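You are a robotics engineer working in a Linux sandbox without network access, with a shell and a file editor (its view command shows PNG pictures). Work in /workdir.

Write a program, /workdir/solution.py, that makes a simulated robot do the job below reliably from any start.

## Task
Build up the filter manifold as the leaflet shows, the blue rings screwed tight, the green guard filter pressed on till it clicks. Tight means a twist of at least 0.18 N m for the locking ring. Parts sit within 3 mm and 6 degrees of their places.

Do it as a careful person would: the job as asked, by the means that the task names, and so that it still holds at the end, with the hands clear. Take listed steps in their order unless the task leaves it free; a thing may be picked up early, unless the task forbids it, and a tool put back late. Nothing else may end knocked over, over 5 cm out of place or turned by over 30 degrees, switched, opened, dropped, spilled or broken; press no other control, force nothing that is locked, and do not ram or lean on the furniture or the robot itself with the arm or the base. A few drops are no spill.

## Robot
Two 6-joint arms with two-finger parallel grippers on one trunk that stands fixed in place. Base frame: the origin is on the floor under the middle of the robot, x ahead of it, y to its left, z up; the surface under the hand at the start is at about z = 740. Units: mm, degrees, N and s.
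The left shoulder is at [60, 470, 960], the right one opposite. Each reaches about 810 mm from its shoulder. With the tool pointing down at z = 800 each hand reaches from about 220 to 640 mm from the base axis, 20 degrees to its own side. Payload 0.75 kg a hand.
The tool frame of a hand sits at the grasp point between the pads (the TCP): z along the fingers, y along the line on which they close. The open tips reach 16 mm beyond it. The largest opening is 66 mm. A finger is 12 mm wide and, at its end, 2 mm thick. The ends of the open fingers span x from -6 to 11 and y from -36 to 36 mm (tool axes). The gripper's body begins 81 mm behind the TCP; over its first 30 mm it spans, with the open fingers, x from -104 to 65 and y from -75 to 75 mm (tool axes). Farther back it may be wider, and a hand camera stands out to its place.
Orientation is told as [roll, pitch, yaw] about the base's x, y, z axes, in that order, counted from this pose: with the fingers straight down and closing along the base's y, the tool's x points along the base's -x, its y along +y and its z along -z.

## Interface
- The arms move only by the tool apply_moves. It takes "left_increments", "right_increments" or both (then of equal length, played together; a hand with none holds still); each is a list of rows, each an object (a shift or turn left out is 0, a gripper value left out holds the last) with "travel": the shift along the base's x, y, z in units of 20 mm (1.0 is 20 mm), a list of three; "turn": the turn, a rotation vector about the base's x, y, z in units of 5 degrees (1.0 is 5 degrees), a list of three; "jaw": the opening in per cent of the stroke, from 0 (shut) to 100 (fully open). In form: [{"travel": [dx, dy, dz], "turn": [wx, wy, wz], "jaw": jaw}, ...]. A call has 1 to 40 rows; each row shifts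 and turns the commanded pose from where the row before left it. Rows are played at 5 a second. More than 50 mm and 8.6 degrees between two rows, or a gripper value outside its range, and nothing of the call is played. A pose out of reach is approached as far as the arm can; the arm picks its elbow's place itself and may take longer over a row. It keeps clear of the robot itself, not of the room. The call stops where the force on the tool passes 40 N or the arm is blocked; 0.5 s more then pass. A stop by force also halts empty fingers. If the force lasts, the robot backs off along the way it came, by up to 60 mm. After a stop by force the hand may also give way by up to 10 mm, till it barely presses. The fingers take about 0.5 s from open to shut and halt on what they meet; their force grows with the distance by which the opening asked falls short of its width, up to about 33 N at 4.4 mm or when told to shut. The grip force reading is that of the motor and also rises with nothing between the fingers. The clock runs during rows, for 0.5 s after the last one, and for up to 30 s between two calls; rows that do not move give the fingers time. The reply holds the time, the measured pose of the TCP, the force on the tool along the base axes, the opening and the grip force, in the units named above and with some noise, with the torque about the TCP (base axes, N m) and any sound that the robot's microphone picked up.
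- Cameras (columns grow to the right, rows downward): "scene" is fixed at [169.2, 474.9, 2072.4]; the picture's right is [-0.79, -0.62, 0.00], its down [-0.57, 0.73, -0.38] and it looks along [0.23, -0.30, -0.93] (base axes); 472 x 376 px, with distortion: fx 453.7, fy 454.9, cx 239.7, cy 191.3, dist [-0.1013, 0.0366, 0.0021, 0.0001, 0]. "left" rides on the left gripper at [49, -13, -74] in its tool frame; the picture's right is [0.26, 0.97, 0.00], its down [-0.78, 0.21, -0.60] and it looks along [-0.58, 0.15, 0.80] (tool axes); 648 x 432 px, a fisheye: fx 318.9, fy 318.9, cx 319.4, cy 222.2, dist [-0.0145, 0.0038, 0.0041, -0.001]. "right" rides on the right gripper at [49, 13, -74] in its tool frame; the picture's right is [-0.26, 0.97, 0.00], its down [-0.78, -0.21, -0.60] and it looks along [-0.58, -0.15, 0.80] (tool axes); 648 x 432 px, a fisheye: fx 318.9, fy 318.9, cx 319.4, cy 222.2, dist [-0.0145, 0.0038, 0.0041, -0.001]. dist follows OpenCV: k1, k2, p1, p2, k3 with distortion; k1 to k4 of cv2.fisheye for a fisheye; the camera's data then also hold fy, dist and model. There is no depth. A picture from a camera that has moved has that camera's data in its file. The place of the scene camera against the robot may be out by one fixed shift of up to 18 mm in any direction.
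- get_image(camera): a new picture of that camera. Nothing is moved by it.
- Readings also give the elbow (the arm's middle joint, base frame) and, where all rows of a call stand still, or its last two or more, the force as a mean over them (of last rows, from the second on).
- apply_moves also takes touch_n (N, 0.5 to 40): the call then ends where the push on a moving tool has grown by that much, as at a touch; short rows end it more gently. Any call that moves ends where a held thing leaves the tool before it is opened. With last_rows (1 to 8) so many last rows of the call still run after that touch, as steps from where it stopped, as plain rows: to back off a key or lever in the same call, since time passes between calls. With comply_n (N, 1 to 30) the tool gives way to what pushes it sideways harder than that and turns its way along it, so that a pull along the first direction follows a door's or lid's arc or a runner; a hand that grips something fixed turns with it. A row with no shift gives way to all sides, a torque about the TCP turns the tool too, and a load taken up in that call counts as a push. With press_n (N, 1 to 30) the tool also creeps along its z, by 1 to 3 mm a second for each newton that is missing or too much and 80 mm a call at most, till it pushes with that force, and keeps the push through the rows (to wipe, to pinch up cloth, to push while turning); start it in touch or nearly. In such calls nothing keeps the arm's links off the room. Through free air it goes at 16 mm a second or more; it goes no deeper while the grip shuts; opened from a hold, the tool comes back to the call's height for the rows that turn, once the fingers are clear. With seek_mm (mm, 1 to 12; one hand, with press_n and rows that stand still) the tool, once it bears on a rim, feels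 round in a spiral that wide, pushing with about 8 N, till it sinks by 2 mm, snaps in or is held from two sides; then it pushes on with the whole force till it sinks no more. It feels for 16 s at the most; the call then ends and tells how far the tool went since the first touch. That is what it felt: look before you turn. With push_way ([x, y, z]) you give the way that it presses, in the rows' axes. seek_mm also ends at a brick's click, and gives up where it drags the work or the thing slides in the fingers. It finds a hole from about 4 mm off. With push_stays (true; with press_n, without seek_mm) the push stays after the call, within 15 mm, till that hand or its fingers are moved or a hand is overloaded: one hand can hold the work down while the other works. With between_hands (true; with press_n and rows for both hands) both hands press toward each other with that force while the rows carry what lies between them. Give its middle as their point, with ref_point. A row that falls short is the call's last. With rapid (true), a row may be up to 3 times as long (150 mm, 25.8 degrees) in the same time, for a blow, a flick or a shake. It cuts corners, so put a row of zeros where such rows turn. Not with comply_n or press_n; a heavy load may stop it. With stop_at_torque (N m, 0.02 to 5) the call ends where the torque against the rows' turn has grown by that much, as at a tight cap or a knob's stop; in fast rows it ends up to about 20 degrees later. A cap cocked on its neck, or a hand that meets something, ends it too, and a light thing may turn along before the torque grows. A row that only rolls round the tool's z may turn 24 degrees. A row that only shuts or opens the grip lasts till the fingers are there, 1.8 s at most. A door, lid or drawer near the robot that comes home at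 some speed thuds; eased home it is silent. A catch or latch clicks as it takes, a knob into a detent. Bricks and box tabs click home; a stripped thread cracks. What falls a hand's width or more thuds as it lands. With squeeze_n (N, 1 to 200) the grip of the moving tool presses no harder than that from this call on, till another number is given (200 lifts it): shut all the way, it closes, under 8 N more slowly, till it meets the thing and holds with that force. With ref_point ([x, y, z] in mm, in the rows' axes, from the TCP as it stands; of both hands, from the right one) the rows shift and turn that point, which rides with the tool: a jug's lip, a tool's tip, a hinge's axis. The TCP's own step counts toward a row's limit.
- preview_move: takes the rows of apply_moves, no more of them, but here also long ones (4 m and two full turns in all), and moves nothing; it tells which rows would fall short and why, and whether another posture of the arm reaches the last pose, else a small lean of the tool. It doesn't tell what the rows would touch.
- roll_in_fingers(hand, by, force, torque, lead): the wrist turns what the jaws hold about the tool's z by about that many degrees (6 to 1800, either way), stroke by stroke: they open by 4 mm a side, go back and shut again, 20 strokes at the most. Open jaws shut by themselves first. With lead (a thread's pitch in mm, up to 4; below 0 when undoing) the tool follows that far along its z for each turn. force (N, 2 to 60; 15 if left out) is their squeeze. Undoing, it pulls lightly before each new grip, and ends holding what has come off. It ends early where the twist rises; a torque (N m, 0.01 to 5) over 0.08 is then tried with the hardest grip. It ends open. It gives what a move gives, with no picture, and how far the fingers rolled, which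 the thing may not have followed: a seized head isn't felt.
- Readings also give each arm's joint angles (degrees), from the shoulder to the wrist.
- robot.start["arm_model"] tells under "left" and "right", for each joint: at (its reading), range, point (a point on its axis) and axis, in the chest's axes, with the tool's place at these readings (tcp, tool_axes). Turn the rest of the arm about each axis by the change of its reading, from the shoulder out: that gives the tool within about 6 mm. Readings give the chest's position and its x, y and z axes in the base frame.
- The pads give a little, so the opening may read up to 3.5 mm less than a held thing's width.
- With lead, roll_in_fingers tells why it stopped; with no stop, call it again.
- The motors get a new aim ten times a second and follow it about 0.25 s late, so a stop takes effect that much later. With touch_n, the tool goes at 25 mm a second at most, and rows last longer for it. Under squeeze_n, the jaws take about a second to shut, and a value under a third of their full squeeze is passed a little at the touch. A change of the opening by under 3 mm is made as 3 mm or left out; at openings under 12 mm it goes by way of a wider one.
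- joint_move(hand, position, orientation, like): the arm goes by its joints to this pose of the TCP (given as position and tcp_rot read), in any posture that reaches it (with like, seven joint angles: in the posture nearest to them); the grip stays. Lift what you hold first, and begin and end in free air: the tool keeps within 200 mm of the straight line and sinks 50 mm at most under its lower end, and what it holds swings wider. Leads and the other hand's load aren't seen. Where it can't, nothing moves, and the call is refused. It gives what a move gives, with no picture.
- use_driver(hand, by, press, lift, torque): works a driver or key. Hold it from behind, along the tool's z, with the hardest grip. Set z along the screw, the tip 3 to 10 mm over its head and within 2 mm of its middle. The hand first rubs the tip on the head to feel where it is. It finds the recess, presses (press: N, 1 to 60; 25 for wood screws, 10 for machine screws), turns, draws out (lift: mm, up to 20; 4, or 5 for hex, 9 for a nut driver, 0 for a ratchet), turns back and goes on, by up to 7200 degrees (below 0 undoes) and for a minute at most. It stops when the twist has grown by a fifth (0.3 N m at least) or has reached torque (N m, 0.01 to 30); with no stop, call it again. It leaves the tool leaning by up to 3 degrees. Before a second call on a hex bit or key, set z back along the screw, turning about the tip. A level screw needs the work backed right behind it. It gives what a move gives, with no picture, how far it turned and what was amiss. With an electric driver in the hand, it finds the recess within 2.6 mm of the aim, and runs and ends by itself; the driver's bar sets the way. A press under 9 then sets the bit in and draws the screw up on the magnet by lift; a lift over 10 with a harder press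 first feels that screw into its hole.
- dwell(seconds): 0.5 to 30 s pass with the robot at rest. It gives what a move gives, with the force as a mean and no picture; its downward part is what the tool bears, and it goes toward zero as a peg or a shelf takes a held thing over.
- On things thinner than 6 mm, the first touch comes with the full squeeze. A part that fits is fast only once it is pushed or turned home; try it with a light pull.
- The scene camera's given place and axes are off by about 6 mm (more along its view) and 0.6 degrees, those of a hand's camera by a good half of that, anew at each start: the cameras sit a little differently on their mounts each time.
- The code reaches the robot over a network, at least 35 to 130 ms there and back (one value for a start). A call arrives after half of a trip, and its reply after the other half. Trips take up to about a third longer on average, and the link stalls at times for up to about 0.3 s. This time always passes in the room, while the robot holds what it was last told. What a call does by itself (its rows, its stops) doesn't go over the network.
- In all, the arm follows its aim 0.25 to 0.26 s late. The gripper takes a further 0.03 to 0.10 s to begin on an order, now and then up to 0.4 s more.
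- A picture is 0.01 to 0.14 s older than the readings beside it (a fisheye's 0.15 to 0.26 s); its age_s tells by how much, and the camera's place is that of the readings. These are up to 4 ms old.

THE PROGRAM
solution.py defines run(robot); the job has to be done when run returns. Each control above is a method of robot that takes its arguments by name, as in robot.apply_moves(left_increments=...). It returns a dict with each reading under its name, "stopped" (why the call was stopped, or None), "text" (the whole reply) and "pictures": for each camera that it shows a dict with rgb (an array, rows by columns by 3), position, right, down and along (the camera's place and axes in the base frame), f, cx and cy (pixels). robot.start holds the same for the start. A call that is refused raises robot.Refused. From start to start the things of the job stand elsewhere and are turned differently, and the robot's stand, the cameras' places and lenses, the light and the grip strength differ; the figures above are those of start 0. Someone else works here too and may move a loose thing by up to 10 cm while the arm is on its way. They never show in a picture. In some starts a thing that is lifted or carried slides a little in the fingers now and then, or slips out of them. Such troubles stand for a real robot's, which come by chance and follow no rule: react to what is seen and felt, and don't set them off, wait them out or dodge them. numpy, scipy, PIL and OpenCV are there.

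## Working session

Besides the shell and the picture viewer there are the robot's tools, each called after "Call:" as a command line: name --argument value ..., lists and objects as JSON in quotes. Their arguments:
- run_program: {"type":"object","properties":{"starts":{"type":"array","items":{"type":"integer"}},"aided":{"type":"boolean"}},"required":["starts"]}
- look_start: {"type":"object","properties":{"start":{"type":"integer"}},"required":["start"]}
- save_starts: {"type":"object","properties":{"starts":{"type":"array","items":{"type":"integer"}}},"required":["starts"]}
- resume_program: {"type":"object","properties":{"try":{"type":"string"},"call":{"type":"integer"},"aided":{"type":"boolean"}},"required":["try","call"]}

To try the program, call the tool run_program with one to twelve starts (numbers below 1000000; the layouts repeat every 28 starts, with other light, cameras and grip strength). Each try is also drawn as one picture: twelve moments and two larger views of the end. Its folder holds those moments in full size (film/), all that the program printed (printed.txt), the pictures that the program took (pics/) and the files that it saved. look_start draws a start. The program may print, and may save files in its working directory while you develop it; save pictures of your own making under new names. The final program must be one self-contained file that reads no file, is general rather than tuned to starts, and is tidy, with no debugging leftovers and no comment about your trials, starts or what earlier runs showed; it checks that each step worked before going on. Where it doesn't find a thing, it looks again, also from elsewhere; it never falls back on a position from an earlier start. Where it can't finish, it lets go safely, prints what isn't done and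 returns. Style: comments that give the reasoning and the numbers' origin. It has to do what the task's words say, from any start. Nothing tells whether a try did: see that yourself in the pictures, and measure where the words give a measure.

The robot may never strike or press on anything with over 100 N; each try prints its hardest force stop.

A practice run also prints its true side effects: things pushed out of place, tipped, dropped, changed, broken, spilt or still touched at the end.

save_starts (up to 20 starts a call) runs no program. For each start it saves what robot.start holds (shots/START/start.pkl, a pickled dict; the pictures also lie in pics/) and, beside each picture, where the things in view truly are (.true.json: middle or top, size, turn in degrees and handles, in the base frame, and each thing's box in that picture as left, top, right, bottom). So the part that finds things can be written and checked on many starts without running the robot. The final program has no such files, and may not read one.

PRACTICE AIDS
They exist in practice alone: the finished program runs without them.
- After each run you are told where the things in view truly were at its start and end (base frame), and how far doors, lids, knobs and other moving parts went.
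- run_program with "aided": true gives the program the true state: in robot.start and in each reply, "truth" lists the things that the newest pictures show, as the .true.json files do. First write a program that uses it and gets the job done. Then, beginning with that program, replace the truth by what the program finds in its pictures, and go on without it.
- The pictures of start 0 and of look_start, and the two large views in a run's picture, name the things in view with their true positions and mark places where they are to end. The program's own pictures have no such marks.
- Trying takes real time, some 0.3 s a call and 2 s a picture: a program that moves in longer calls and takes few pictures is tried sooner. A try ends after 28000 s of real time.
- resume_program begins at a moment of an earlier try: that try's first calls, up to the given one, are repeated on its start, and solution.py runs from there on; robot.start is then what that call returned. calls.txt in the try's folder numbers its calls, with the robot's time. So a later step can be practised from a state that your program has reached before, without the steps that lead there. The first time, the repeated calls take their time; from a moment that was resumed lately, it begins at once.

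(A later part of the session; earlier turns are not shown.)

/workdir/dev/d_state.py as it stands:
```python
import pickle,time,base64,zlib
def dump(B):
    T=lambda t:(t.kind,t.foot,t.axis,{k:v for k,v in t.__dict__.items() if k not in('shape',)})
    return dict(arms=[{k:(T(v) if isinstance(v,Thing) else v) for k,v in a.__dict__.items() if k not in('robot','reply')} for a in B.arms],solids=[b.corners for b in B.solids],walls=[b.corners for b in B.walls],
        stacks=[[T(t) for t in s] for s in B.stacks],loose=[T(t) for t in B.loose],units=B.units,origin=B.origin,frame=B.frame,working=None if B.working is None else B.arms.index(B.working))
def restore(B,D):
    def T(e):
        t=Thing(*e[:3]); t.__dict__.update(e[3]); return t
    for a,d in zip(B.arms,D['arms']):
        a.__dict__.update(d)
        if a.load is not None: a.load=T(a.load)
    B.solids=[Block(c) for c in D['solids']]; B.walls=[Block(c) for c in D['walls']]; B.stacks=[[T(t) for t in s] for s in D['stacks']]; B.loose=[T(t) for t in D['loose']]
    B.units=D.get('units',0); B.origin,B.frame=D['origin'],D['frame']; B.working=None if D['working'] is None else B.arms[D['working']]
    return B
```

Call:
run_program --starts '[33,36,39,40]'

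```text
start 33: the program ran to its end; ended at 615 s after 421 calls; force stops 0; side effects: none; picture: runs/034_start33/film.png
truly, at the start (base frame, mm): rubber bung middle [670.0, 346.0, 754.0], turned 16.0 degrees; filter head middle [454.0, 46.0, 773.0], turned -10.0 degrees; frit disc middle [264.0, 165.0, 757.0], turned -90.0 degrees; filter funnel middle [307.0, 79.0, 771.0], turned -46.0 degrees; funnel lid middle [275.0, -112.0, 752.0], turned 7.0 degrees; rubber bung middle [445.0, 140.0, 754.0], turned -158.0 degrees; filter head middle [343.0, 253.0, 773.0], turned 93.0 degrees; frit disc middle [263.0, 81.0, 755.0], turned -88.0 degrees; filter funnel middle [335.0, -192.0, 771.0], turned -109.0 degrees; funnel lid middle [328.0, -282.0, 752.0], turned 148.0 degrees; rubber bung middle [334.0, 547.0, 754.0], turned 177.0 degrees; filter head middle [565.0, 194.0, 773.0], turned 43.0 degrees; frit disc middle [264.0, 25.0, 757.0], turned -90.0 degrees; filter funnel middle [513.0, -65.0, 771.0], turned 117.0 degrees; funnel lid middle [526.0, -177.0, 752.0], turned 100.0 degrees; locking ring middle [313.0, 405.0, 748.0], turned 46.0 degrees
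truly, at the end (base frame, mm): rubber bung middle [670.0, 346.0, 754.0], turned 16.0 degrees; filter head middle [454.0, 46.0, 773.0], turned -10.0 degrees; filter funnel middle [390.0, 195.0, 881.0], turned -88.0 degrees; funnel lid middle [390.0, 195.0, 916.0], turned 67.0 degrees; rubber bung middle [445.0, 140.0, 754.0], turned -158.0 degrees; filter head middle [390.0, 195.0, 817.0], turned 39.0 degrees; frit disc middle [263.0, 81.0, 755.0], turned -88.0 degrees; filter funnel middle [335.0, -192.0, 771.0], turned -109.0 degrees; funnel lid middle [328.0, -282.0, 752.0], turned 148.0 degrees; rubber bung middle [390.0, 195.0, 800.0], turned 121.0 degrees; filter head middle [565.0, 194.0, 773.0], turned 43.0 degrees; frit disc middle [264.0, 25.0, 757.0], turned -90.0 degrees; filter funnel middle [513.0, -65.0, 771.0], turned 117.0 degrees; funnel lid middle [526.0, -177.0, 752.0], turned 100.0 degrees; locking ring middle [313.0, 405.0, 748.0], turned 46.0 degrees; locking ring middle [390.0, 195.0, 850.0], turned 164.0 degrees
  -5.3] 57.60 [-1.1  2.6 -6.3] [-3.4  3.8 10.6] [-0.12 -0.54 0.04]
 stroke [-3.5 -1.5 -4.9] 58.00 [-0.8  4.1 -5.6] [-5.1  5.5 12.9] [-0.08 -0.37 0.03]
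 stroke [-2.8 -0.7 -5. ] 56.90 [ 0.5  3.7 -5. ] [-3.   3.8 10.3] [-0.07 -0.35 0.04]
 stroke [-3.5 -1.5 -6.9] 57.20 [-0.9  6.1 -7.3] [-2.4  5.1  8.4] [-0.06 -0.40 0.05]
 stroke [-3.4 -1.9 -4.3] 58.00 [ 0.1  5.8 -5.4] [-3.4  3.5 12.8] [0.06 -0.30 -0.01]
GONE 2.92 0.65 0.36 [393.9 194.6 843.6] [391.7 192.9 849.8]
== DONE run_down  call 333 t 500.2 cpu 53
STROKES left slant 0 120.00 4.35
hover [0.1 0.7 0.2] deg 0.6 0.48
(-1.1 -1.8 10.4|0)(-0.2 -0.6 6.5|0)(-0.3 -0.4 1.9|0)(-0.4 -0.4 0.9|0)shut [-0.5  0.2  1.2] 57.60
inspect [-0.1 -0.7 -1.5] deg 0.2 [0.40 0.53] w 57.60
MEET 330.00 8 5.60 7.42 7.50
inspect [-0.1  0.4  0.2] deg 0.3 [0.44 0.52] w 57.60
holder sees [ 0.4 -0.9 -0.4] 0.67
holder sees [-0.2 -0.1  0.3] 0.61
holder shut [-1.2 -0.4  0.7] 48.60
[0.08 -0.02][0.09 0.02][0.04 -0.00][0.05 -0.00][0.06 0.03][0.17 0.12][0.39 0.31]inspect [-0.7  0.2 -0.3] deg 0.3 [0.49 0.37] w 57.60
inspect [-0.3 -0.5 -0.1] deg 0.4 [0.45 0.45] w 57.60
 sight bung [-0.   0.5  0. ] deg 0.0 0.52 32
(-0.4 -0.9 11.3|0)(0.1 -0.7 6.3|0)(-0.9 -0.7 2.6|0)(-1.6 -0.8 1.4|0)(-1.7 -0.9 0.3|-1)(-2.4 0.3 -1.6|0)(1.1 -1.1 8.7|0)(4.7 -1.2 8.6|4)(2.9 0.3 3.4|0)(0.8 0.3 0.1|0)(0.4 0.3 -0.4|-1)(0.4 0.3 5.6|-1)(1.1 0.3 4.0|1)(0.3 0.2 2.4|1)(0.6 0.4 1.9|3)(-0.6 0.3 -1.5|0)(-0.6 0.3 26.5|0)(-0.1 0.4 23.2|0)(0.2 0.7 17.6|0)(0.5 0.4 14.2|0)(-0.2 0.5 10.1|0)(-0.4 0.1 6.5|0)(-0.3 0.3 3.6|0)(-0.1 0.4 3.1|1)(0.1 0.0 2.8|3)(0.2 0.0 0.8|5)end [ 0.3 -0.1  0.8] {'None'}
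 sight bung [0. 0. 0.] deg 0.0 0.00 0
PLACED unit [ 0.6 -0.8  0.8] deg 0.5 0.50
== DONE tighten  call 395 t 579.8 cpu 54
PLAN lid left [ 278.7 -111.9  752.6] slant 15 cost 3.2 [392.1 195.  740.3]
hover [-1.1  0.3 -0.2] deg 0.2 0.79
(-1.1 1.9 7.4|0)(-1.0 0.5 4.2|0)(-0.5 0.6 1.2|0)shut [ 1.1 -0.8  1.7] 12.20
inspect [-1.   0.4  0.1] deg 1.0 [0.47 0.53] w 12.20
inspect [ 0.1 -0.9  0. ] deg 2.0 [0.49 0.49] w 12.20
 sight unit [-0.9 -0.2  0.3] deg 0.7 0.54 150
(0.9 1.7 11.6|0)(-0.2 1.9 8.4|0)(0.1 0.5 4.4|0)(0.2 0.2 1.3|0)(0.3 -0.2 0.7|0)(0.3 -0.2 6.7|0)(-0.7 -0.4 2.8|0)(-0.0 -0.4 1.3|0)(0.0 -0.5 -0.5|0)(0.0 -0.4 5.5|0)(-0.3 -0.3 2.4|0)(-0.1 -0.3 1.7|1)(1.4 -0.5 1.9|3)end [ 0.8 -1.3 -0.1] {'None'}
 sight unit [ 1.  -0.2  0.2] deg 0.5 0.64 112
PLACED lid [ 0.5 -0.9 -0.5] deg 2.1 0.57
== DONE fetch lid call 420 t 611.5 cpu 56
END [['cup'], ['cup'], ['cup', 'bung', 'unit', 'lid'], ['nipple', 'guard']] 614.9

start 36: the program ran to its end; ended at 450 s after 351 calls; force stops 0; side effects: none; picture: runs/034_start36/film.png
truly, at the start (base frame, mm): rubber bung middle [443.0, 118.0, 754.0], turned 135.0 degrees; filter head middle [650.0, 291.0, 773.0], turned 32.0 degrees; frit disc middle [264.0, 165.0, 757.0], turned -90.0 degrees; filter funnel middle [452.0, -289.0, 771.0], turned -91.0 degrees; funnel lid middle [330.0, -142.0, 752.0], turned 168.0 degrees; rubber bung middle [641.0, 342.0, 754.0], turned 31.0 degrees; filter head middle [413.0, 334.0, 773.0], turned -127.0 degrees; frit disc middle [264.0, 95.0, 757.0], turned -90.0 degrees; filter funnel middle [359.0, -258.0, 771.0], turned 20.0 degrees; funnel lid middle [261.0, -61.0, 752.0], turned 35.0 degrees; rubber bung middle [469.0, 16.0, 754.0], turned -139.0 degrees; filter head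 middle [541.0, 4.0, 773.0], turned 162.0 degrees; frit disc middle [265.0, 25.0, 757.0], turned -90.0 degrees; filter funnel middle [489.0, -173.0, 771.0], turned -157.0 degrees; funnel lid middle [275.0, -327.0, 752.0], turned 113.0 degrees; locking ring middle [285.0, 375.0, 748.0], turned 56.0 degrees
truly, at the end (base frame, mm): rubber bung middle [389.0, -4.0, 800.0], turned 61.0 degrees; filter head middle [650.0, 291.0, 773.0], turned 32.0 degrees; filter funnel middle [452.0, -289.0, 771.0], turned -91.0 degrees; funnel lid middle [330.0, -142.0, 752.0], turned 168.0 degrees; rubber bung middle [641.0, 342.0, 754.0], turned 31.0 degrees; filter head middle [389.0, -4.0, 817.0], turned -177.0 degrees; frit disc middle [264.0, 95.0, 757.0], turned -90.0 degrees; filter funnel middle [359.0, -258.0, 771.0], turned 20.0 degrees; funnel lid middle [261.0, -61.0, 752.0], turned 35.0 degrees; rubber bung middle [469.0, 16.0, 754.0], turned -139.0 degrees; filter head middle [541.0, 4.0, 773.0], turned 162.0 degrees; frit disc middle [263.0, 23.0, 757.0], turned -90.0 degrees; filter funnel middle [489.0, -173.0, 771.0], turned -157.0 degrees; funnel lid middle [275.0, -327.0, 752.0], turned 113.0 degrees; locking ring middle [285.0, 375.0, 748.0], turned 56.0 degrees; locking ring middle [392.0, 520.0, 748.0], turned -158.0 degrees
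.0 -0.4 5.3|2)(-0.4 0.5 -0.4|0)(-0.4 0.5 27.6|0)(0.3 0.5 27.1|4)(0.3 0.1 8.0|15)end [ 0.8 -0.2  8. ] {'None'}
inspect [-0.1  0.1  0.1] deg 0.1 [0.71 0.71] w 48.60
 sight bung [-0.3  1.1 -0. ] deg 0.0 0.73 61
(-0.5 -0.1 17.6|0)(0.6 -0.1 14.4|1)(2.6 -0.0 12.8|3)(-0.1 -0.3 3.9|0)(0.3 0.1 2.7|2)(-0.1 -0.3 0.1|0)(-0.1 -0.3 6.1|0)(0.5 -0.1 4.9|2)(0.4 -0.1 2.2|0)(0.6 -0.1 1.4|1)(-0.1 -0.0 -1.3|0)(-0.1 -0.0 26.7|0)(-0.1 -0.2 23.9|1)(-1.2 -0.1 19.0|0)(-1.0 -0.0 16.6|2)(0.0 -0.0 13.3|0)(-0.9 0.1 7.9|0)(-0.2 -0.1 5.2|1)(0.4 0.1 3.1|0)(0.3 -0.1 2.2|1)(0.8 -0.1 1.9|3)(1.1 -0.1 1.9|5)(0.3 -0.1 -0.1|7)end [ 0.6 -1.2 -0.1] {'None'}
 sight bung [0. 0. 0.] deg 0.0 0.00 0
PLACED head [-0.7  0.6 -0.6] deg 1.3 0.70
== DONE fetch head call 328 t 411.2 cpu 53
PLAN frit right [267.6  26.8 756.7] slant 7 cost 5.6 [391.4  -0.8 740.4]
hover [-0.5  2.  -0.4] deg 1.0 0.67
(-1.4 1.1 7.0|0)(0.1 1.2 3.5|0)(0.8 1.2 2.1|1)(1.7 1.3 2.2|3)(1.9 0.9 1.5|2)(-1.2 1.1 -1.9|0)(-1.5 0.6 -2.3|-0)(-1.8 1.5 7.5|0)(-1.9 1.4 3.7|0)(-3.5 0.9 -1.9|0)(0.4 0.3 -2.2|-0)(0.5 0.8 9.1|0)(-0.1 0.8 5.1|0)(-1.1 -0.3 -0.9|0)shut [ 0.3 -0.5 -0.6] 34.30
inspect [ 0.8  0.7 -1.5] deg 3.1 [0.66 0.41] w 34.30
trying again: the frit can't be put there as it is held
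PLAN frit right [ 3.5  0.6 12.5] slant 7 cost 4.8 level 0 [391.4  -0.8 740.4]
trying again: the frit can't be put there as it is held
PLAN frit right [ 3.5  0.6 12.5] slant 7 cost 4.8 level 0 [391.4  -0.8 740.4]
trying again: the frit can't be put there as it is held
PLAN frit right [ 3.5  0.6 12.5] slant 7 cost 4.8 level 0 [391.4  -0.8 740.4]
trying again: the frit can't be put there as it is held
PLAN frit right [ 3.5  0.6 12.5] slant 7 cost 4.8 level 0 [391.4  -0.8 740.4]
trying again: the frit can't be put there as it is held
PLAN frit right [ 3.5  0.6 12.5] slant 7 cost 4.8 level 0 [391.4  -0.8 740.4]
trying again: the frit can't be put there as it is held
PLAN frit right [ 3.5  0.6 12.5] slant 7 cost 4.8 level 0 [391.4  -0.8 740.4]
trying again: the frit can't be put there as it is held
PLAN frit right [ 3.5  0.6 12.5] slant 7 cost 4.8 level 0 [391.4  -0.8 740.4]
trying again: the frit can't be put there as it is held
PLAN frit right [ 3.5  0.6 12.5] slant 7 cost 4.8 level 0 [391.4  -0.8 740.4]
trying again: the frit can't be put there as it is held
PLAN frit right [ 3.5  0.6 12.5] slant 7 cost 4.8 level 0 [391.4  -0.8 740.4]
trying again: the frit can't be put there as it is held
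END [['cup', 'bung', 'head'], ['cup'], ['cup'], ['nipple', 'guard']] 449.7

start 39: the program crashed; ended at 132 s after 60 calls; force stops 0; side effects: mf lid0 is still touched; picture: runs/034_start39/film.png
truly, at the start (base frame, mm): rubber bung middle [384.0, 104.0, 754.0], turned -71.0 degrees; filter head middle [411.0, 424.0, 773.0], turned -4.0 degrees; frit disc middle [314.0, 112.0, 757.0], turned -92.0 degrees; filter funnel middle [341.0, -106.0, 771.0], turned -9.0 degrees; funnel lid middle [497.0, 0.0, 752.0], turned 17.0 degrees; rubber bung middle [321.0, 301.0, 754.0], turned 40.0 degrees; filter head middle [626.0, 334.0, 773.0], turned 151.0 degrees; frit disc middle [314.0, 45.0, 757.0], turned -90.0 degrees; filter funnel middle [589.0, -311.0, 771.0], turned 98.0 degrees; funnel lid middle [368.0, -250.0, 752.0], turned -113.0 degrees; rubber bung middle [591.0, -31.0, 754.0], turned 85.0 degrees; filter head middle [508.0, 106.0, 765.0], turned -87.0 degrees; frit disc middle [314.0, -24.0, 757.0], turned -92.0 degrees; filter funnel middle [403.0, 20.0, 771.0], turned 124.0 degrees; funnel lid middle [553.0, -155.0, 752.0], turned 177.0 degrees; locking ring middle [523.0, 315.0, 748.0], turned 47.0 degrees
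truly, at the end (base frame, mm): rubber bung middle [384.0, 104.0, 754.0], turned -71.0 degrees; filter head middle [411.0, 424.0, 773.0], turned -4.0 degrees; frit disc middle [314.0, 112.0, 757.0], turned -92.0 degrees; filter funnel middle [341.0, -106.0, 771.0], turned -9.0 degrees; funnel lid middle [498.0, 1.0, 796.0], turned 17.0 degrees; filter head middle [626.0, 334.0, 773.0], turned 151.0 degrees; frit disc middle [314.0, 45.0, 757.0], turned -90.0 degrees; filter funnel middle [589.0, -311.0, 771.0], turned 98.0 degrees; funnel lid middle [368.0, -250.0, 752.0], turned -113.0 degrees; rubber bung middle [591.0, -31.0, 754.0], turned 85.0 degrees; filter head middle [508.0, 106.0, 765.0], turned -87.0 degrees; frit disc middle [314.0, -24.0, 757.0], turned -92.0 degrees; filter funnel middle [403.0, 20.0, 771.0], turned 124.0 degrees; funnel lid middle [553.0, -155.0, 752.0], turned 177.0 degrees; locking ring middle [523.0, 315.0, 748.0], turned 47.0 degrees; locking ring middle [425.0, 274.0, 748.0], turned -105.0 degrees
.2 level 1 [330.  200.  752.5] [0. 0. 1.]
hover [-0.9  0.5 -0.3] deg 0.9 0.82
(-1.9 1.0 5.9|0)(-0.3 1.1 2.0|0)(-0.1 1.2 0.6|0)shut [ 1.5 -0.5  0.7] 12.10
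inspect [ 1.2  0.  -0.3] deg 1.0 [0.75 0.54] w 12.10
Traceback (most recent call last):
  File "solution.py", line 2134, in run
    work(B); B.rest(); print('END',[[t.kind for t in s] for s in B.stacks],B.robot.t)
    ~~~~^^^
  File "solution.py", line 2060, in work
    step[0](bench, *step[1:])
    ~~~~~~~^^^^^^^^^^^^^^^^^^
  File "solution.py", line 1841, in make_way
    move(bench, *plan_move(bench, starts, stacks, bench.obstacles(thing) + sum(stacks, []), direct=False))
    ~~~~^^^^^^^^^^^^^^^^^^^^^^^^^^^^^^^^^^^^^^^^^^^^^^^^^^^^^^^^^^^^^^^^^^^^^^^^^^^^^^^^^^^^^^^^^^^^^^^^^^
  File "solution.py", line 1795, in move
    deliver(bench, arm, end)
    ~~~~~~~^^^^^^^^^^^^^^^^^
  File "solution.py", line 1788, in deliver
    (put_down if isinstance(end, Thing) else mount)(bench, arm, end)
    ~~~~~~~~~~~~~~~~~~~~~~~~~~~~~~~~~~~~~~~~~~~~~~~^^^^^^^^^^^^^^^^^
  File "solution.py", line 1628, in put_down
    jaw = bring(bench, arm, goal, 45)
  File "solution.py", line 1616, in bring
    bench.travel(arm, arm.joints(p[best] + UP * height, R[best]))
    ~~~~~~~~~~~~^^^^^^^^^^^^^^^^^^^^^^^^^^^^^^^^^^^^^^^^^^^^^^^^^
  File "solution.py", line 1271, in travel
    arm.follow([(q, 40) for q in way], jaw)
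    ~~~~~~~~~~^^^^^^^^^^^^^^^^^^^^^^^^^^^^^
  File "solution.py", line 228, in follow
    stopped = self.play(commands + [commands[-1]] * (1 + rest) + [start] * rest, jaw=jaw, **options)
  File "solution.py", line 207, in play
    stopped = self.call(rows[first:first + 40], **options)["stopped"]
              ~~~~~~~~~^^^^^^^^^^^^^^^^^^^^^^^^^^^^^^^^^^^
  File "solution.py", line 190, in call
    self.read(self.robot.apply_moves(**{self.side + "_increments": rows}, **options))
              ~~~~~~~~~~~~~~~~~~~~~~^^^^^^^^^^^^^^^^^^^^^^^^^^^^^^^^^^^^^^^^^^^^^^^^
  File "solution.py", line 2094, in g
    rep=f(**kw); s.n+=1; s.t=rep.get('time',s.t); return rep
Refused: row 1 steps farther than a row can; nothing moved

start 40: the program ran to its end; ended at 671 s after 429 calls; force stops 1, the hardest at 40 N; side effects: mf funnel1 on the floor; picture: runs/034_start40/film.png
truly, at the start (base frame, mm): rubber bung middle [534.0, 287.0, 754.0], turned -64.0 degrees; filter head middle [522.0, 367.0, 773.0], turned 13.0 degrees; frit disc middle [364.0, 165.0, 757.0], turned -90.0 degrees; filter funnel middle [594.0, -69.0, 771.0], turned 178.0 degrees; funnel lid middle [495.0, -178.0, 752.0], turned 9.0 degrees; rubber bung middle [447.0, 321.0, 754.0], turned 146.0 degrees; filter head middle [672.0, 264.0, 759.0], turned 79.0 degrees; frit disc middle [364.0, 95.0, 757.0], turned -90.0 degrees; filter funnel middle [542.0, 132.0, 771.0], turned -118.0 degrees; funnel lid middle [375.0, -98.0, 752.0], turned -139.0 degrees; rubber bung middle [355.0, 313.0, 754.0], turned 56.0 degrees; filter head middle [603.0, 365.0, 773.0], turned 169.0 degrees; frit disc middle [364.0, 25.0, 757.0], turned -90.0 degrees; filter funnel middle [657.0, -140.0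, 771.0], turned 178.0 degrees; funnel lid middle [498.0, -270.0, 752.0], turned -161.0 degrees; locking ring middle [379.0, 535.0, 748.0], turned -158.0 degrees
truly, at the end (base frame, mm): rubber bung middle [533.0, 285.0, 754.0], turned -65.0 degrees; filter head middle [522.0, 367.0, 773.0], turned 13.0 degrees; frit disc middle [364.0, 165.0, 757.0], turned -90.0 degrees; filter funnel middle [594.0, -69.0, 771.0], turned 178.0 degrees; funnel lid middle [495.0, -178.0, 752.0], turned 9.0 degrees; rubber bung middle [485.0, 102.0, 828.0], turned 179.0 degrees; filter head middle [672.0, 264.0, 759.0], turned 79.0 degrees; frit disc middle [364.0, 95.0, 757.0], turned -90.0 degrees; filter funnel middle [265.0, 80.0, 31.0], turned -143.0 degrees; funnel lid middle [375.0, -98.0, 752.0], turned -139.0 degrees; rubber bung middle [489.0, 95.0, 800.0], turned 117.0 degrees; filter head middle [603.0, 365.0, 773.0], turned 169.0 degrees; frit disc middle [364.0, 25.0, 757.0], turned -90.0 degrees; filter funnel middle [657.0, -140.0, 771.0], turned 178.0 degrees; funnel lid middle [498.0, -270.0, 752.0], turned -161.0 degrees; locking ring middle [379.0, 535.0, 748.0], turned -158.0 degrees
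41)(-1.6 -0.5 7.2|41)(-1.7 -0.6 7.1|41)(-1.2 -0.8 6.6|41)(-0.7 -0.7 6.1|40)(-0.6 -0.7 5.9|40)(-1.4 -0.6 5.8|40)(-1.5 -0.8 5.9|40)(-1.5 -0.8 5.7|40)(-0.5 -0.7 4.8|39)(-0.5 -0.7 4.9|39)(-4.0 -0.5 4.3|38)(-4.3 -0.5 4.2|38)(-3.4 -0.5 3.7|38)(-3.3 -0.5 -0.2|0)(-4.1 -0.5 12.4|0)(-4.1 -0.4 12.5|4)(0.3 -0.3 5.0|11)(0.1 -0.0 4.9|16)(0.2 0.0 4.7|21)end [-3.1  1.6  4.7] {'None'}
 sight cup [0.4 0.2 0. ] deg 0.0 0.23 10
PLACED bung [ 0.7 -1.5  1.9] deg 9.0 0.42
trying again: the bung sits askew
PLAN bung left [535.7 287.6 753.5] slant 0 cost 1.7 [491.7  98.1 740.4]
hover [-0.5 -0.3 -0.4] deg 1.2 0.80
(-2.3 -0.2 8.8|0)(-4.6 -0.4 1.7|0)(-2.4 -0.3 0.7|-1)(-0.3 -0.5 0.5|-1)shut [ 0.9 -0.8  1.2] 36.70
trying again: the fingers did not get the bung right
HUNT [bung]
hunted []
PLAN bung left [535.  286.1 754.3] slant 0 cost 1.7 [491.7  98.1 740.4]
hover [ 0.5  0.7 -0.9] deg 1.7 0.77
(-2.0 3.1 10.3|0)(-3.5 0.5 4.1|0)(-3.0 0.6 -1.7|0)(0.3 -0.4 -1.2|1)shut [ 0.6 -1.1 -0.8] 36.70
trying again: the fingers did not get the bung right
HUNT [bung]
hunted []
PLAN bung left [535.5 286.3 754.4] slant 0 cost 1.7 [491.7  98.1 740.4]
hover [-0.3  0.2 -1. ] deg 1.4 0.78
(-0.9 -0.2 7.9|0)(-0.7 -0.3 4.8|1)(-0.5 0.0 1.0|0)shut [-0.2  0.2  0.2] 36.50
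trying again: the fingers did not get the bung right
HUNT [bung]
hunted []
PLAN bung left [534.7 285.5 754.9] slant 0 cost 1.7 [491.7  98.1 740.4]
hover [ 0.2  0.4 -1.3] deg 1.0 0.79
(-2.5 2.1 6.9|0)(-4.3 1.3 1.5|0)(-1.9 0.4 0.3|0)(-0.2 0.4 0.0|-0)shut [-0.3  0.5  0.3] 36.50
trying again: the fingers did not get the bung right
HUNT [bung]
hunted []
PLAN bung left [534.2 286.1 753.9] slant 0 cost 1.7 [491.7  98.1 740.4]
hover [ 0.1  0.1 -0.6] deg 1.3 0.79
(-1.9 1.3 7.5|0)(-3.7 0.6 1.0|0)(-2.1 0.7 0.3|-1)(-0.6 0.6 0.1|-1)shut [0.7 0.4 0.5] 36.50
trying again: the fingers did not get the bung right
HUNT [bung]
hunted []
PLAN bung left [534.7 286.  753.6] slant 0 cost 1.7 [491.7  98.1 740.4]
hover [ 1.2 -0.5 -0.6] deg 0.7 0.77
(-1.8 2.7 8.4|0)(-3.1 0.1 3.4|0)(-3.8 -0.0 -1.8|0)(-0.2 -0.2 -2.1|-0)(1.0 -0.4 9.9|0)(0.5 -0.3 6.1|0)(-0.2 -0.3 1.3|0)(0.0 -0.3 1.0|1)shut [-0.4 -0.3  0.1] 36.50
trying again: the fingers did not get the bung right
HUNT [bung]
hunted []
PLAN bung left [534.7 285.8 753.4] slant 0 cost 1.7 [491.7  98.1 740.4]
hover [ 0.3  0.2 -0.3] deg 0.7 0.78
(-2.2 2.8 7.9|0)(-4.2 1.1 1.1|0)(-1.3 0.0 -0.2|0)shut [-0.9  0.3  0.3] 36.50
trying again: the fingers did not get the bung right
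END [['cup'], ['cup'], ['cup'], ['nipple', 'guard']] 670.7
```

```bash
cd /workdir; head -c 4200 runs/034_start40/printed.txt; echo; echo ------; head -c 2500 runs/034_start36/printed.txt
```

```text
== DONE survey  call 51 t 98.0 cpu 43
 odd head [673.7 264.7 758.9] [8.9 0.3 4.6] 0.71
PORT 1
== DONE make_way  call 51 t 98.0 cpu 43
== DONE make_way  call 51 t 98.0 cpu 43
WAY funnel [ 658.6 -140.2  770.7] 0.70 0.70
== DONE make_way  call 51 t 98.0 cpu 43
WAY funnel [543.7 132.9 770.7] 0.43 inf
PLAN funnel left [543.7 132.9 770.7] slant 7 cost 9.5 level 1 [270.  80. 771.] [0. 0. 1.]
hover [-0.4  0.6  1. ] deg 0.4 0.79
(-2.4 -1.1 7.9|0)(-4.3 -1.1 0.3|0)(-1.3 -0.6 -0.2|-1)shut [-0.7  0.8  0.5] 42.00
inspect [-0.3 -0.3  0.6] deg 0.2 [0.79 0.63] w 42.00
inspect [-0.2 -0.1 -0.1] deg 0.1 [0.79 0.79] w 42.00
(-0.5 -1.6 8.6|0)(-0.7 -1.6 5.1|0)(-0.7 -1.6 1.4|0)(-0.8 -1.6 -0.4|0)(-0.8 -1.6 5.6|0)(-0.4 -2.0 4.0|1)(-1.2 -2.2 1.6|0)(-1.1 -2.0 -0.3|0)left [-22.5  -8.3   0. ] 0.11
trying again: the funnel did not stay where it was put
HUNT [funnel]
hunted []
== DONE make_way  call 123 t 231.9 cpu 51
WAY funnel [595.6 -68.3 770.8] 1.12 1.47
== DONE make_way  call 123 t 231.9 cpu 51
WAY lid [ 496.3 -178.1  752.6] 0.31 0.31
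== DONE make_way  call 123 t 231.9 cpu 51
== DONE make_way  call 123 t 231.9 cpu 51
== DONE make_way  call 123 t 231.9 cpu 51
WAY head [604.  365.7 772.8] 0.39 0.39
== DONE make_way  call 123 t 231.9 cpu 52
WAY head [523.5 367.9 772.8] 0.31 0.31
== DONE make_way  call 123 t 231.9 cpu 52
WAY frit [365.1  25.4 757.2] 0.50 0.50
== DONE make_way  call 123 t 231.9 cpu 53
WAY frit [365.1 165.7 757. ] 0.56 0.57
== DONE make_way  call 123 t 231.9 cpu 54
WAY frit [365.1  95.6 757.1] 0.51 0.51
== DONE make_way  call 123 t 231.9 cpu 55
WAY head [673.7 264.7 758.9] 1.10 1.10
== DONE make_way  call 123 t 231.9 cpu 55
WAY funnel [596.1 -68.5 771.1] 1.10 1.41
== DONE make_way  call 123 t 231.9 cpu 55
PLAN guard left [447.7 114.3 764.8] slant 30 cost 3.2 [490.5 -64.7 740. ]
hover [-0.5 -0.2  0.5] deg 0.3 0.75
(0.2 -0.1 7.5|0)(0.1 -0.4 3.8|0)(-0.2 0.1 1.0|0)shut [ 0.5 -0.3  0.8] 42.00
inspect [-0.1 -0.7 -0.4] deg 0.9 [0.55 0.54] w 42.00
inspect [ 0.5  0.2 -0.1] deg 0.5 [0.56 0.56] w 42.00
 sight nipple [-0.4  0.4 -0.5] deg 0.0 0.67 62
(-0.0 1.6 8.2|0)(1.3 0.7 8.9|5)(-0.3 0.5 1.8|0)(-0.1 0.5 1.9|1)(0.4 0.1 2.1|4)(1.4 0.0 1.6|7)(-0.3 -0.0 -1.1|0)(-0.3 -0.0 4.9|0)(-0.3 -0.1 4.6|2)(-0.0 0.2 4.3|4)(-0.1 0.1 3.3|4)(-0.9 -0.4 1.6|0)(-1.4 -0.3 -0.7|0)(-1.3 -0.4 10.2|1)(-0.8 -0.4 11.4|6)(-0.5 -0.2 4.2|15)(-0.2 0.3 2.7|24)(0.1 0.0 2.5|34)(-0.6 -0.1 2.0|44)(0.1 -0.1 2.1|54)(0.3 -0.3 2.4|2)end [-1.5  0.9  2.4] {'None'}
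inspect [-1.  -0.3  0.3] deg 1.6 [0.60 0.56] w 42.00
 sight nipple [ 0.4 -0.7 -0.1] deg 0.0 0.73 62
(0.3 -2.4 11.9|0)(1.1 -0.2 11.6|4)(1.0 -0.3 7.4|5)(-0.5 -0.4 1.3|0)(-0.7 -0.3 -0.1|0)(-0.7 -0.1 -0.2|-0)(-0.6 -0.1 -0.3|-0)(-0.6 -0.1 5.7|-0)(-0.2 -0.1 4.8|2)(0.7 -0.1 4.6|4)(1.2 -0.0 4.6|6)(1.3 0.0 3.5|6)(1.2 -0.2 0.1|0)(0.2 -0.5 -4.9|0)(-0.1 -0.2 5.9|1)(-0.1 -0.2 5.9|4)(0.2 -0.0 2.3|13)(-1.7 -0.4 2.0|23)(-0.3 -0.0 2.0|33)(-0.3 0.1 1.9|43)(-0.5 -0.2 1.2|53)end [-2.2  1.7  1.2] {'snap', 'None'}
 sight nipple [ 0.2 -0.6  0.1] deg 0.0 0.37 10
PLACED guard [-1.3  1.1  1. ] deg 0.9 0.79
== DONE fetch guard call 181 t 305.6 cpu 56
PLAN bung left [355.8 313.7 753.9] slant 0 cost 0.9 [490.2  95.5 740.1]
hover [-0.1 -0.2 -0.4] deg 0.1 0.83
(-4.1 2.2 9.0|0)(-5.6 1.5 3.2|0)(-2.9 -0.2 0.5|0)(0.1 -0.5 0.1|-0)shut [ 1.2 -0.8  0.5] 37.00
trying again: the fingers did not get the bung right
HUNT [bung]
hunted []
PLAN bung left [356.5 312.8 754.4] slant 0 cost 0.9 [490.2  95.5 740.1]
hover [-0.4  0.4 -0.7] deg 0.3 0.81
(-1.6 2.2 7.3|0)(-1.9 2.1 4.1|0)(-3.4 0.6 0.0|0)(-3.4 0.0 -1.5|0)(0.5 -0.2 -1.7|-0)shut [ 0.4 -1.2 -1.3] 37.00
trying again: the fingers did not get the bung right
HUNT [bung]
hunted []
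PLAN bung left [355.3 311.9 754.3] slant 0 cost 0.9 [490.2  95.5 740.1]
hover [ 0.5  0.2 -0.4] deg 0.3 0.82
(-1.3 -1.5 8.7|0)(-1.9 -0.2 4.7|0)(-2.2 -0.2 0.7|0)(-3.3 -0.3 -1.3|0)(-0.6 -0.2 -0.8|0)shut [ 0.1  0.5 -0.2] 37.20
inspect [-2.3  0.5  2.4] deg 3.4 [0.40 0.42] w 37.20
inspect [0.2 0.1 0.2] deg 0.9 [0.50 0.50] w 37.20
 sight cup [-0.1  0.3  0.2] deg 0.0 0.64 75
(2.4 0.9 14.8|0)(0.4 0.8 12.0|1)(1.8 0.0 11.7|5)(-0.7 0.1 3.8|0)(0.2 -0.3 2.5|1)(0.3 -0.6 2.6|3)(0.2 -0.8 -0.0|4)(0.2 -0.8 6.0|4)(1.2 -0.8 6.1|7)(1.0 -1.0 4.5|6)(-1.6 -0.9 0.6|0)(-2.6 -0.9 
------
== DONE survey  call 51 t 95.0 cpu 38
 odd head [543.8   7.3 773.1] [  0.  -0. -10.] 0.70
 odd head [651.5 296.8 772.5] [  0.2  -0.1 -10. ] 0.66
PORT 0
WAY funnel [ 455.8 -285.5  771.2] 0.31 0.31
== DONE make_way  call 51 t 95.0 cpu 39
WAY funnel [ 363.1 -255.9  771. ] 0.31 0.31
== DONE make_way  call 51 t 95.0 cpu 39
WAY funnel [ 492.5 -169.5  770.9] 0.31 0.31
== DONE make_way  call 51 t 95.0 cpu 40
== DONE make_way  call 51 t 95.0 cpu 40
== DONE make_way  call 51 t 95.0 cpu 40
== DONE make_way  call 51 t 95.0 cpu 40
== DONE make_way  call 51 t 95.0 cpu 40
== DONE make_way  call 51 t 95.0 cpu 40
WAY lid [ 333.3 -140.2  752.5] 0.31 0.31
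== DONE make_way  call 51 t 95.0 cpu 41
WAY frit [265.6  96.7 756.6] 0.64 0.69
== DONE make_way  call 51 t 95.0 cpu 42
WAY frit [267.6  26.8 756.7] 0.58 0.58
== DONE make_way  call 51 t 95.0 cpu 43
WAY head [412.6 336.5 772.6] 0.31 0.31
== DONE make_way  call 51 t 95.0 cpu 43
WAY frit [265.2 167.  756.7] 0.56 0.60
== DONE make_way  call 51 t 95.0 cpu 44
WAY head [543.8   7.3 773.1] 1.06 1.23
== DONE make_way  call 51 t 95.0 cpu 44
WAY head [651.5 296.8 772.5] 0.93 0.34
== DONE make_way  call 51 t 95.0 cpu 45
PLAN guard right [469.9 -91.4 764.7] slant 7 cost 0.7 [391.9 -62.5 740. ]
hover [-0.4  0.4  0. ] deg 0.7 0.71
(-1.1 -1.4 8.6|0)(-0.2 -0.8 4.3|0)(1.1 0.1 1.3|0)(2.8 0.1 1.4|1)(0.0 0.1 -2.0|0)shut [ 0.2  0.2 -2.1] 42.00
inspect [ 0.2  0.5 -0.5] deg 0.5 [0.66 0.66] w 42.00
inspect [-0.3 -0.3 -0.2] deg 0.2 [0.64 0.64] w 42.00
 sight nipple [-0.   0.4  0.1] deg 0.0 0.78 52
(0.0 1.3 4.3|0)(-0.4 0.4 1.2|0)(-0.4 0.4 7.2|0)(-0.9 0.4 1.7|0)(-1.1 0.4 0.2|1)(-1.1 0.4 9.3|1)(-0.9 0.4 4.4|0)(-0.7 0.4 3.6|1)(-0.2 0.3 3.6|3)(-0.0 -0.1 1.4|7)(0.0 -0.1 1.4|13)(-0.2 -0.0 0.5|18)end [-0.3 -0.3  0.5] {'None', 'snap'}
 sight nipple [0. 0. 0.] deg 0.0 0.00 0
PLACED guard [-1.1  0.2  0.2] deg 1.3 0.74
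== DONE fetch guard call 78 t 155.4 cpu 46
PLAN bung left [444.6 121.7 753.5] slant 7 cost 1.1 [391.3  -2.4 740.1]
hover [ 0.7  0.3 -0.5] deg 0.4 0.80
(-3.5 -0.9 6.3|0)(-1.0 -0.2 3.0|0)(2.0 0.2 0.2|0)(2.3 0.7 -0.2|-0)(-0.7 1.0 -2.7|0)(0.6 2.5 7.9|0)(0.7 -0.1 4.8|1)(0.8 0.1 1.8|0)(-0.2 -0.3 0.5|0)shut [-0.7  0.2  0.2] 37.10
inspect [-1.2 -0.   1.5] deg 1.5 [0.45 0.44] w 37.10
inspect [-0.2 -0.1  0. ] deg 0.6 [0.49 0.49] w 37.10
 sight cup [0.1 0.9 0.1] deg 0.0 0.64 101
(-0.5 0.5 9.7|0)(0.8 0.9 8.8|3)(-0.7 -0.2 4.1|0)(-0.3 -0.4 3.5|2)(0.2 -0.4 3.5|5)(2.1 -0.2 3.8|9)(2.1 -0.2 9.8|9)(-1.5 -0.3 2.2|0)(-3.2 -0.3 1.0|-1)(-3.3 -0.3 1.0|-1)(-3.6 -1.1 1.2|
```

```bash
cd /workdir; ls; ls dev dev/src; wc -l dev/src/*.py dev/*.py; cat dev/build.py
```

```text
__pycache__
dev
pics
runs
shots
solution.py
start0
dev:
ba2.pkl
base0.py
build.py
d_run.py
d_state.py
fing.py
kin0.py
lib.py
off.py
plot.py
src
t_a.py
t_job.py
t_move.py
t_survey.py
t_x.py
vs.py
x_common.py

dev/src:
10_arm.py
20_shapes.py
30_vision.py
40_calib.py
45_find.py
50_plan.py
60_bench.py
70_hand.py
75_parts.py
77_moves.py
80_ring.py
90_job.py
   278 dev/src/10_arm.py
   210 dev/src/20_shapes.py
   214 dev/src/30_vision.py
   170 dev/src/40_calib.py
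   135 dev/src/45_find.py
   170 dev/src/50_plan.py
   237 dev/src/60_bench.py
   100 dev/src/70_hand.py
   188 dev/src/75_parts.py
   123 dev/src/77_moves.py
   167 dev/src/80_ring.py
    52 dev/src/90_job.py
    30 dev/base0.py
    11 dev/build.py
    34 dev/d_run.py
    14 dev/d_state.py
    58 dev/fing.py
    22 dev/kin0.py
    42 dev/lib.py
   150 dev/off.py
    12 dev/plot.py
    10 dev/t_a.py
    11 dev/t_job.py
    17 dev/t_move.py
    15 dev/t_survey.py
    96 dev/t_x.py
     7 dev/vs.py
    53 dev/x_common.py
  2626 total
"""build.py main.py [checkpoint.pkl] | build.py final"""
import sys,glob,base64,zlib,pickle
D='/workdir/dev/'
parts=[open(f).read() for f in sorted(glob.glob(D+'src/[0-9]*.py'))]
if sys.argv[1]=='final': parts=[''.join(l for l in p.splitlines(True) if not l.rstrip().endswith('#D')) for p in parts]
else:
    state=''
    if len(sys.argv)>2:
        raw=open(sys.argv[2],'rb').read(); state=base64.b64encode(zlib.compress(raw)).decode(); print('call',pickle.loads(raw)[0])
    parts+=[f'STATE={state!r}',open(D+'d_state.py').read(),open(D+'d_run.py').read(),open(D+sys.argv[1]).read()]
open('/workdir/solution.py','w').write('\n\n'.join(p.rstrip('\n')+'\n' for p in parts))
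```

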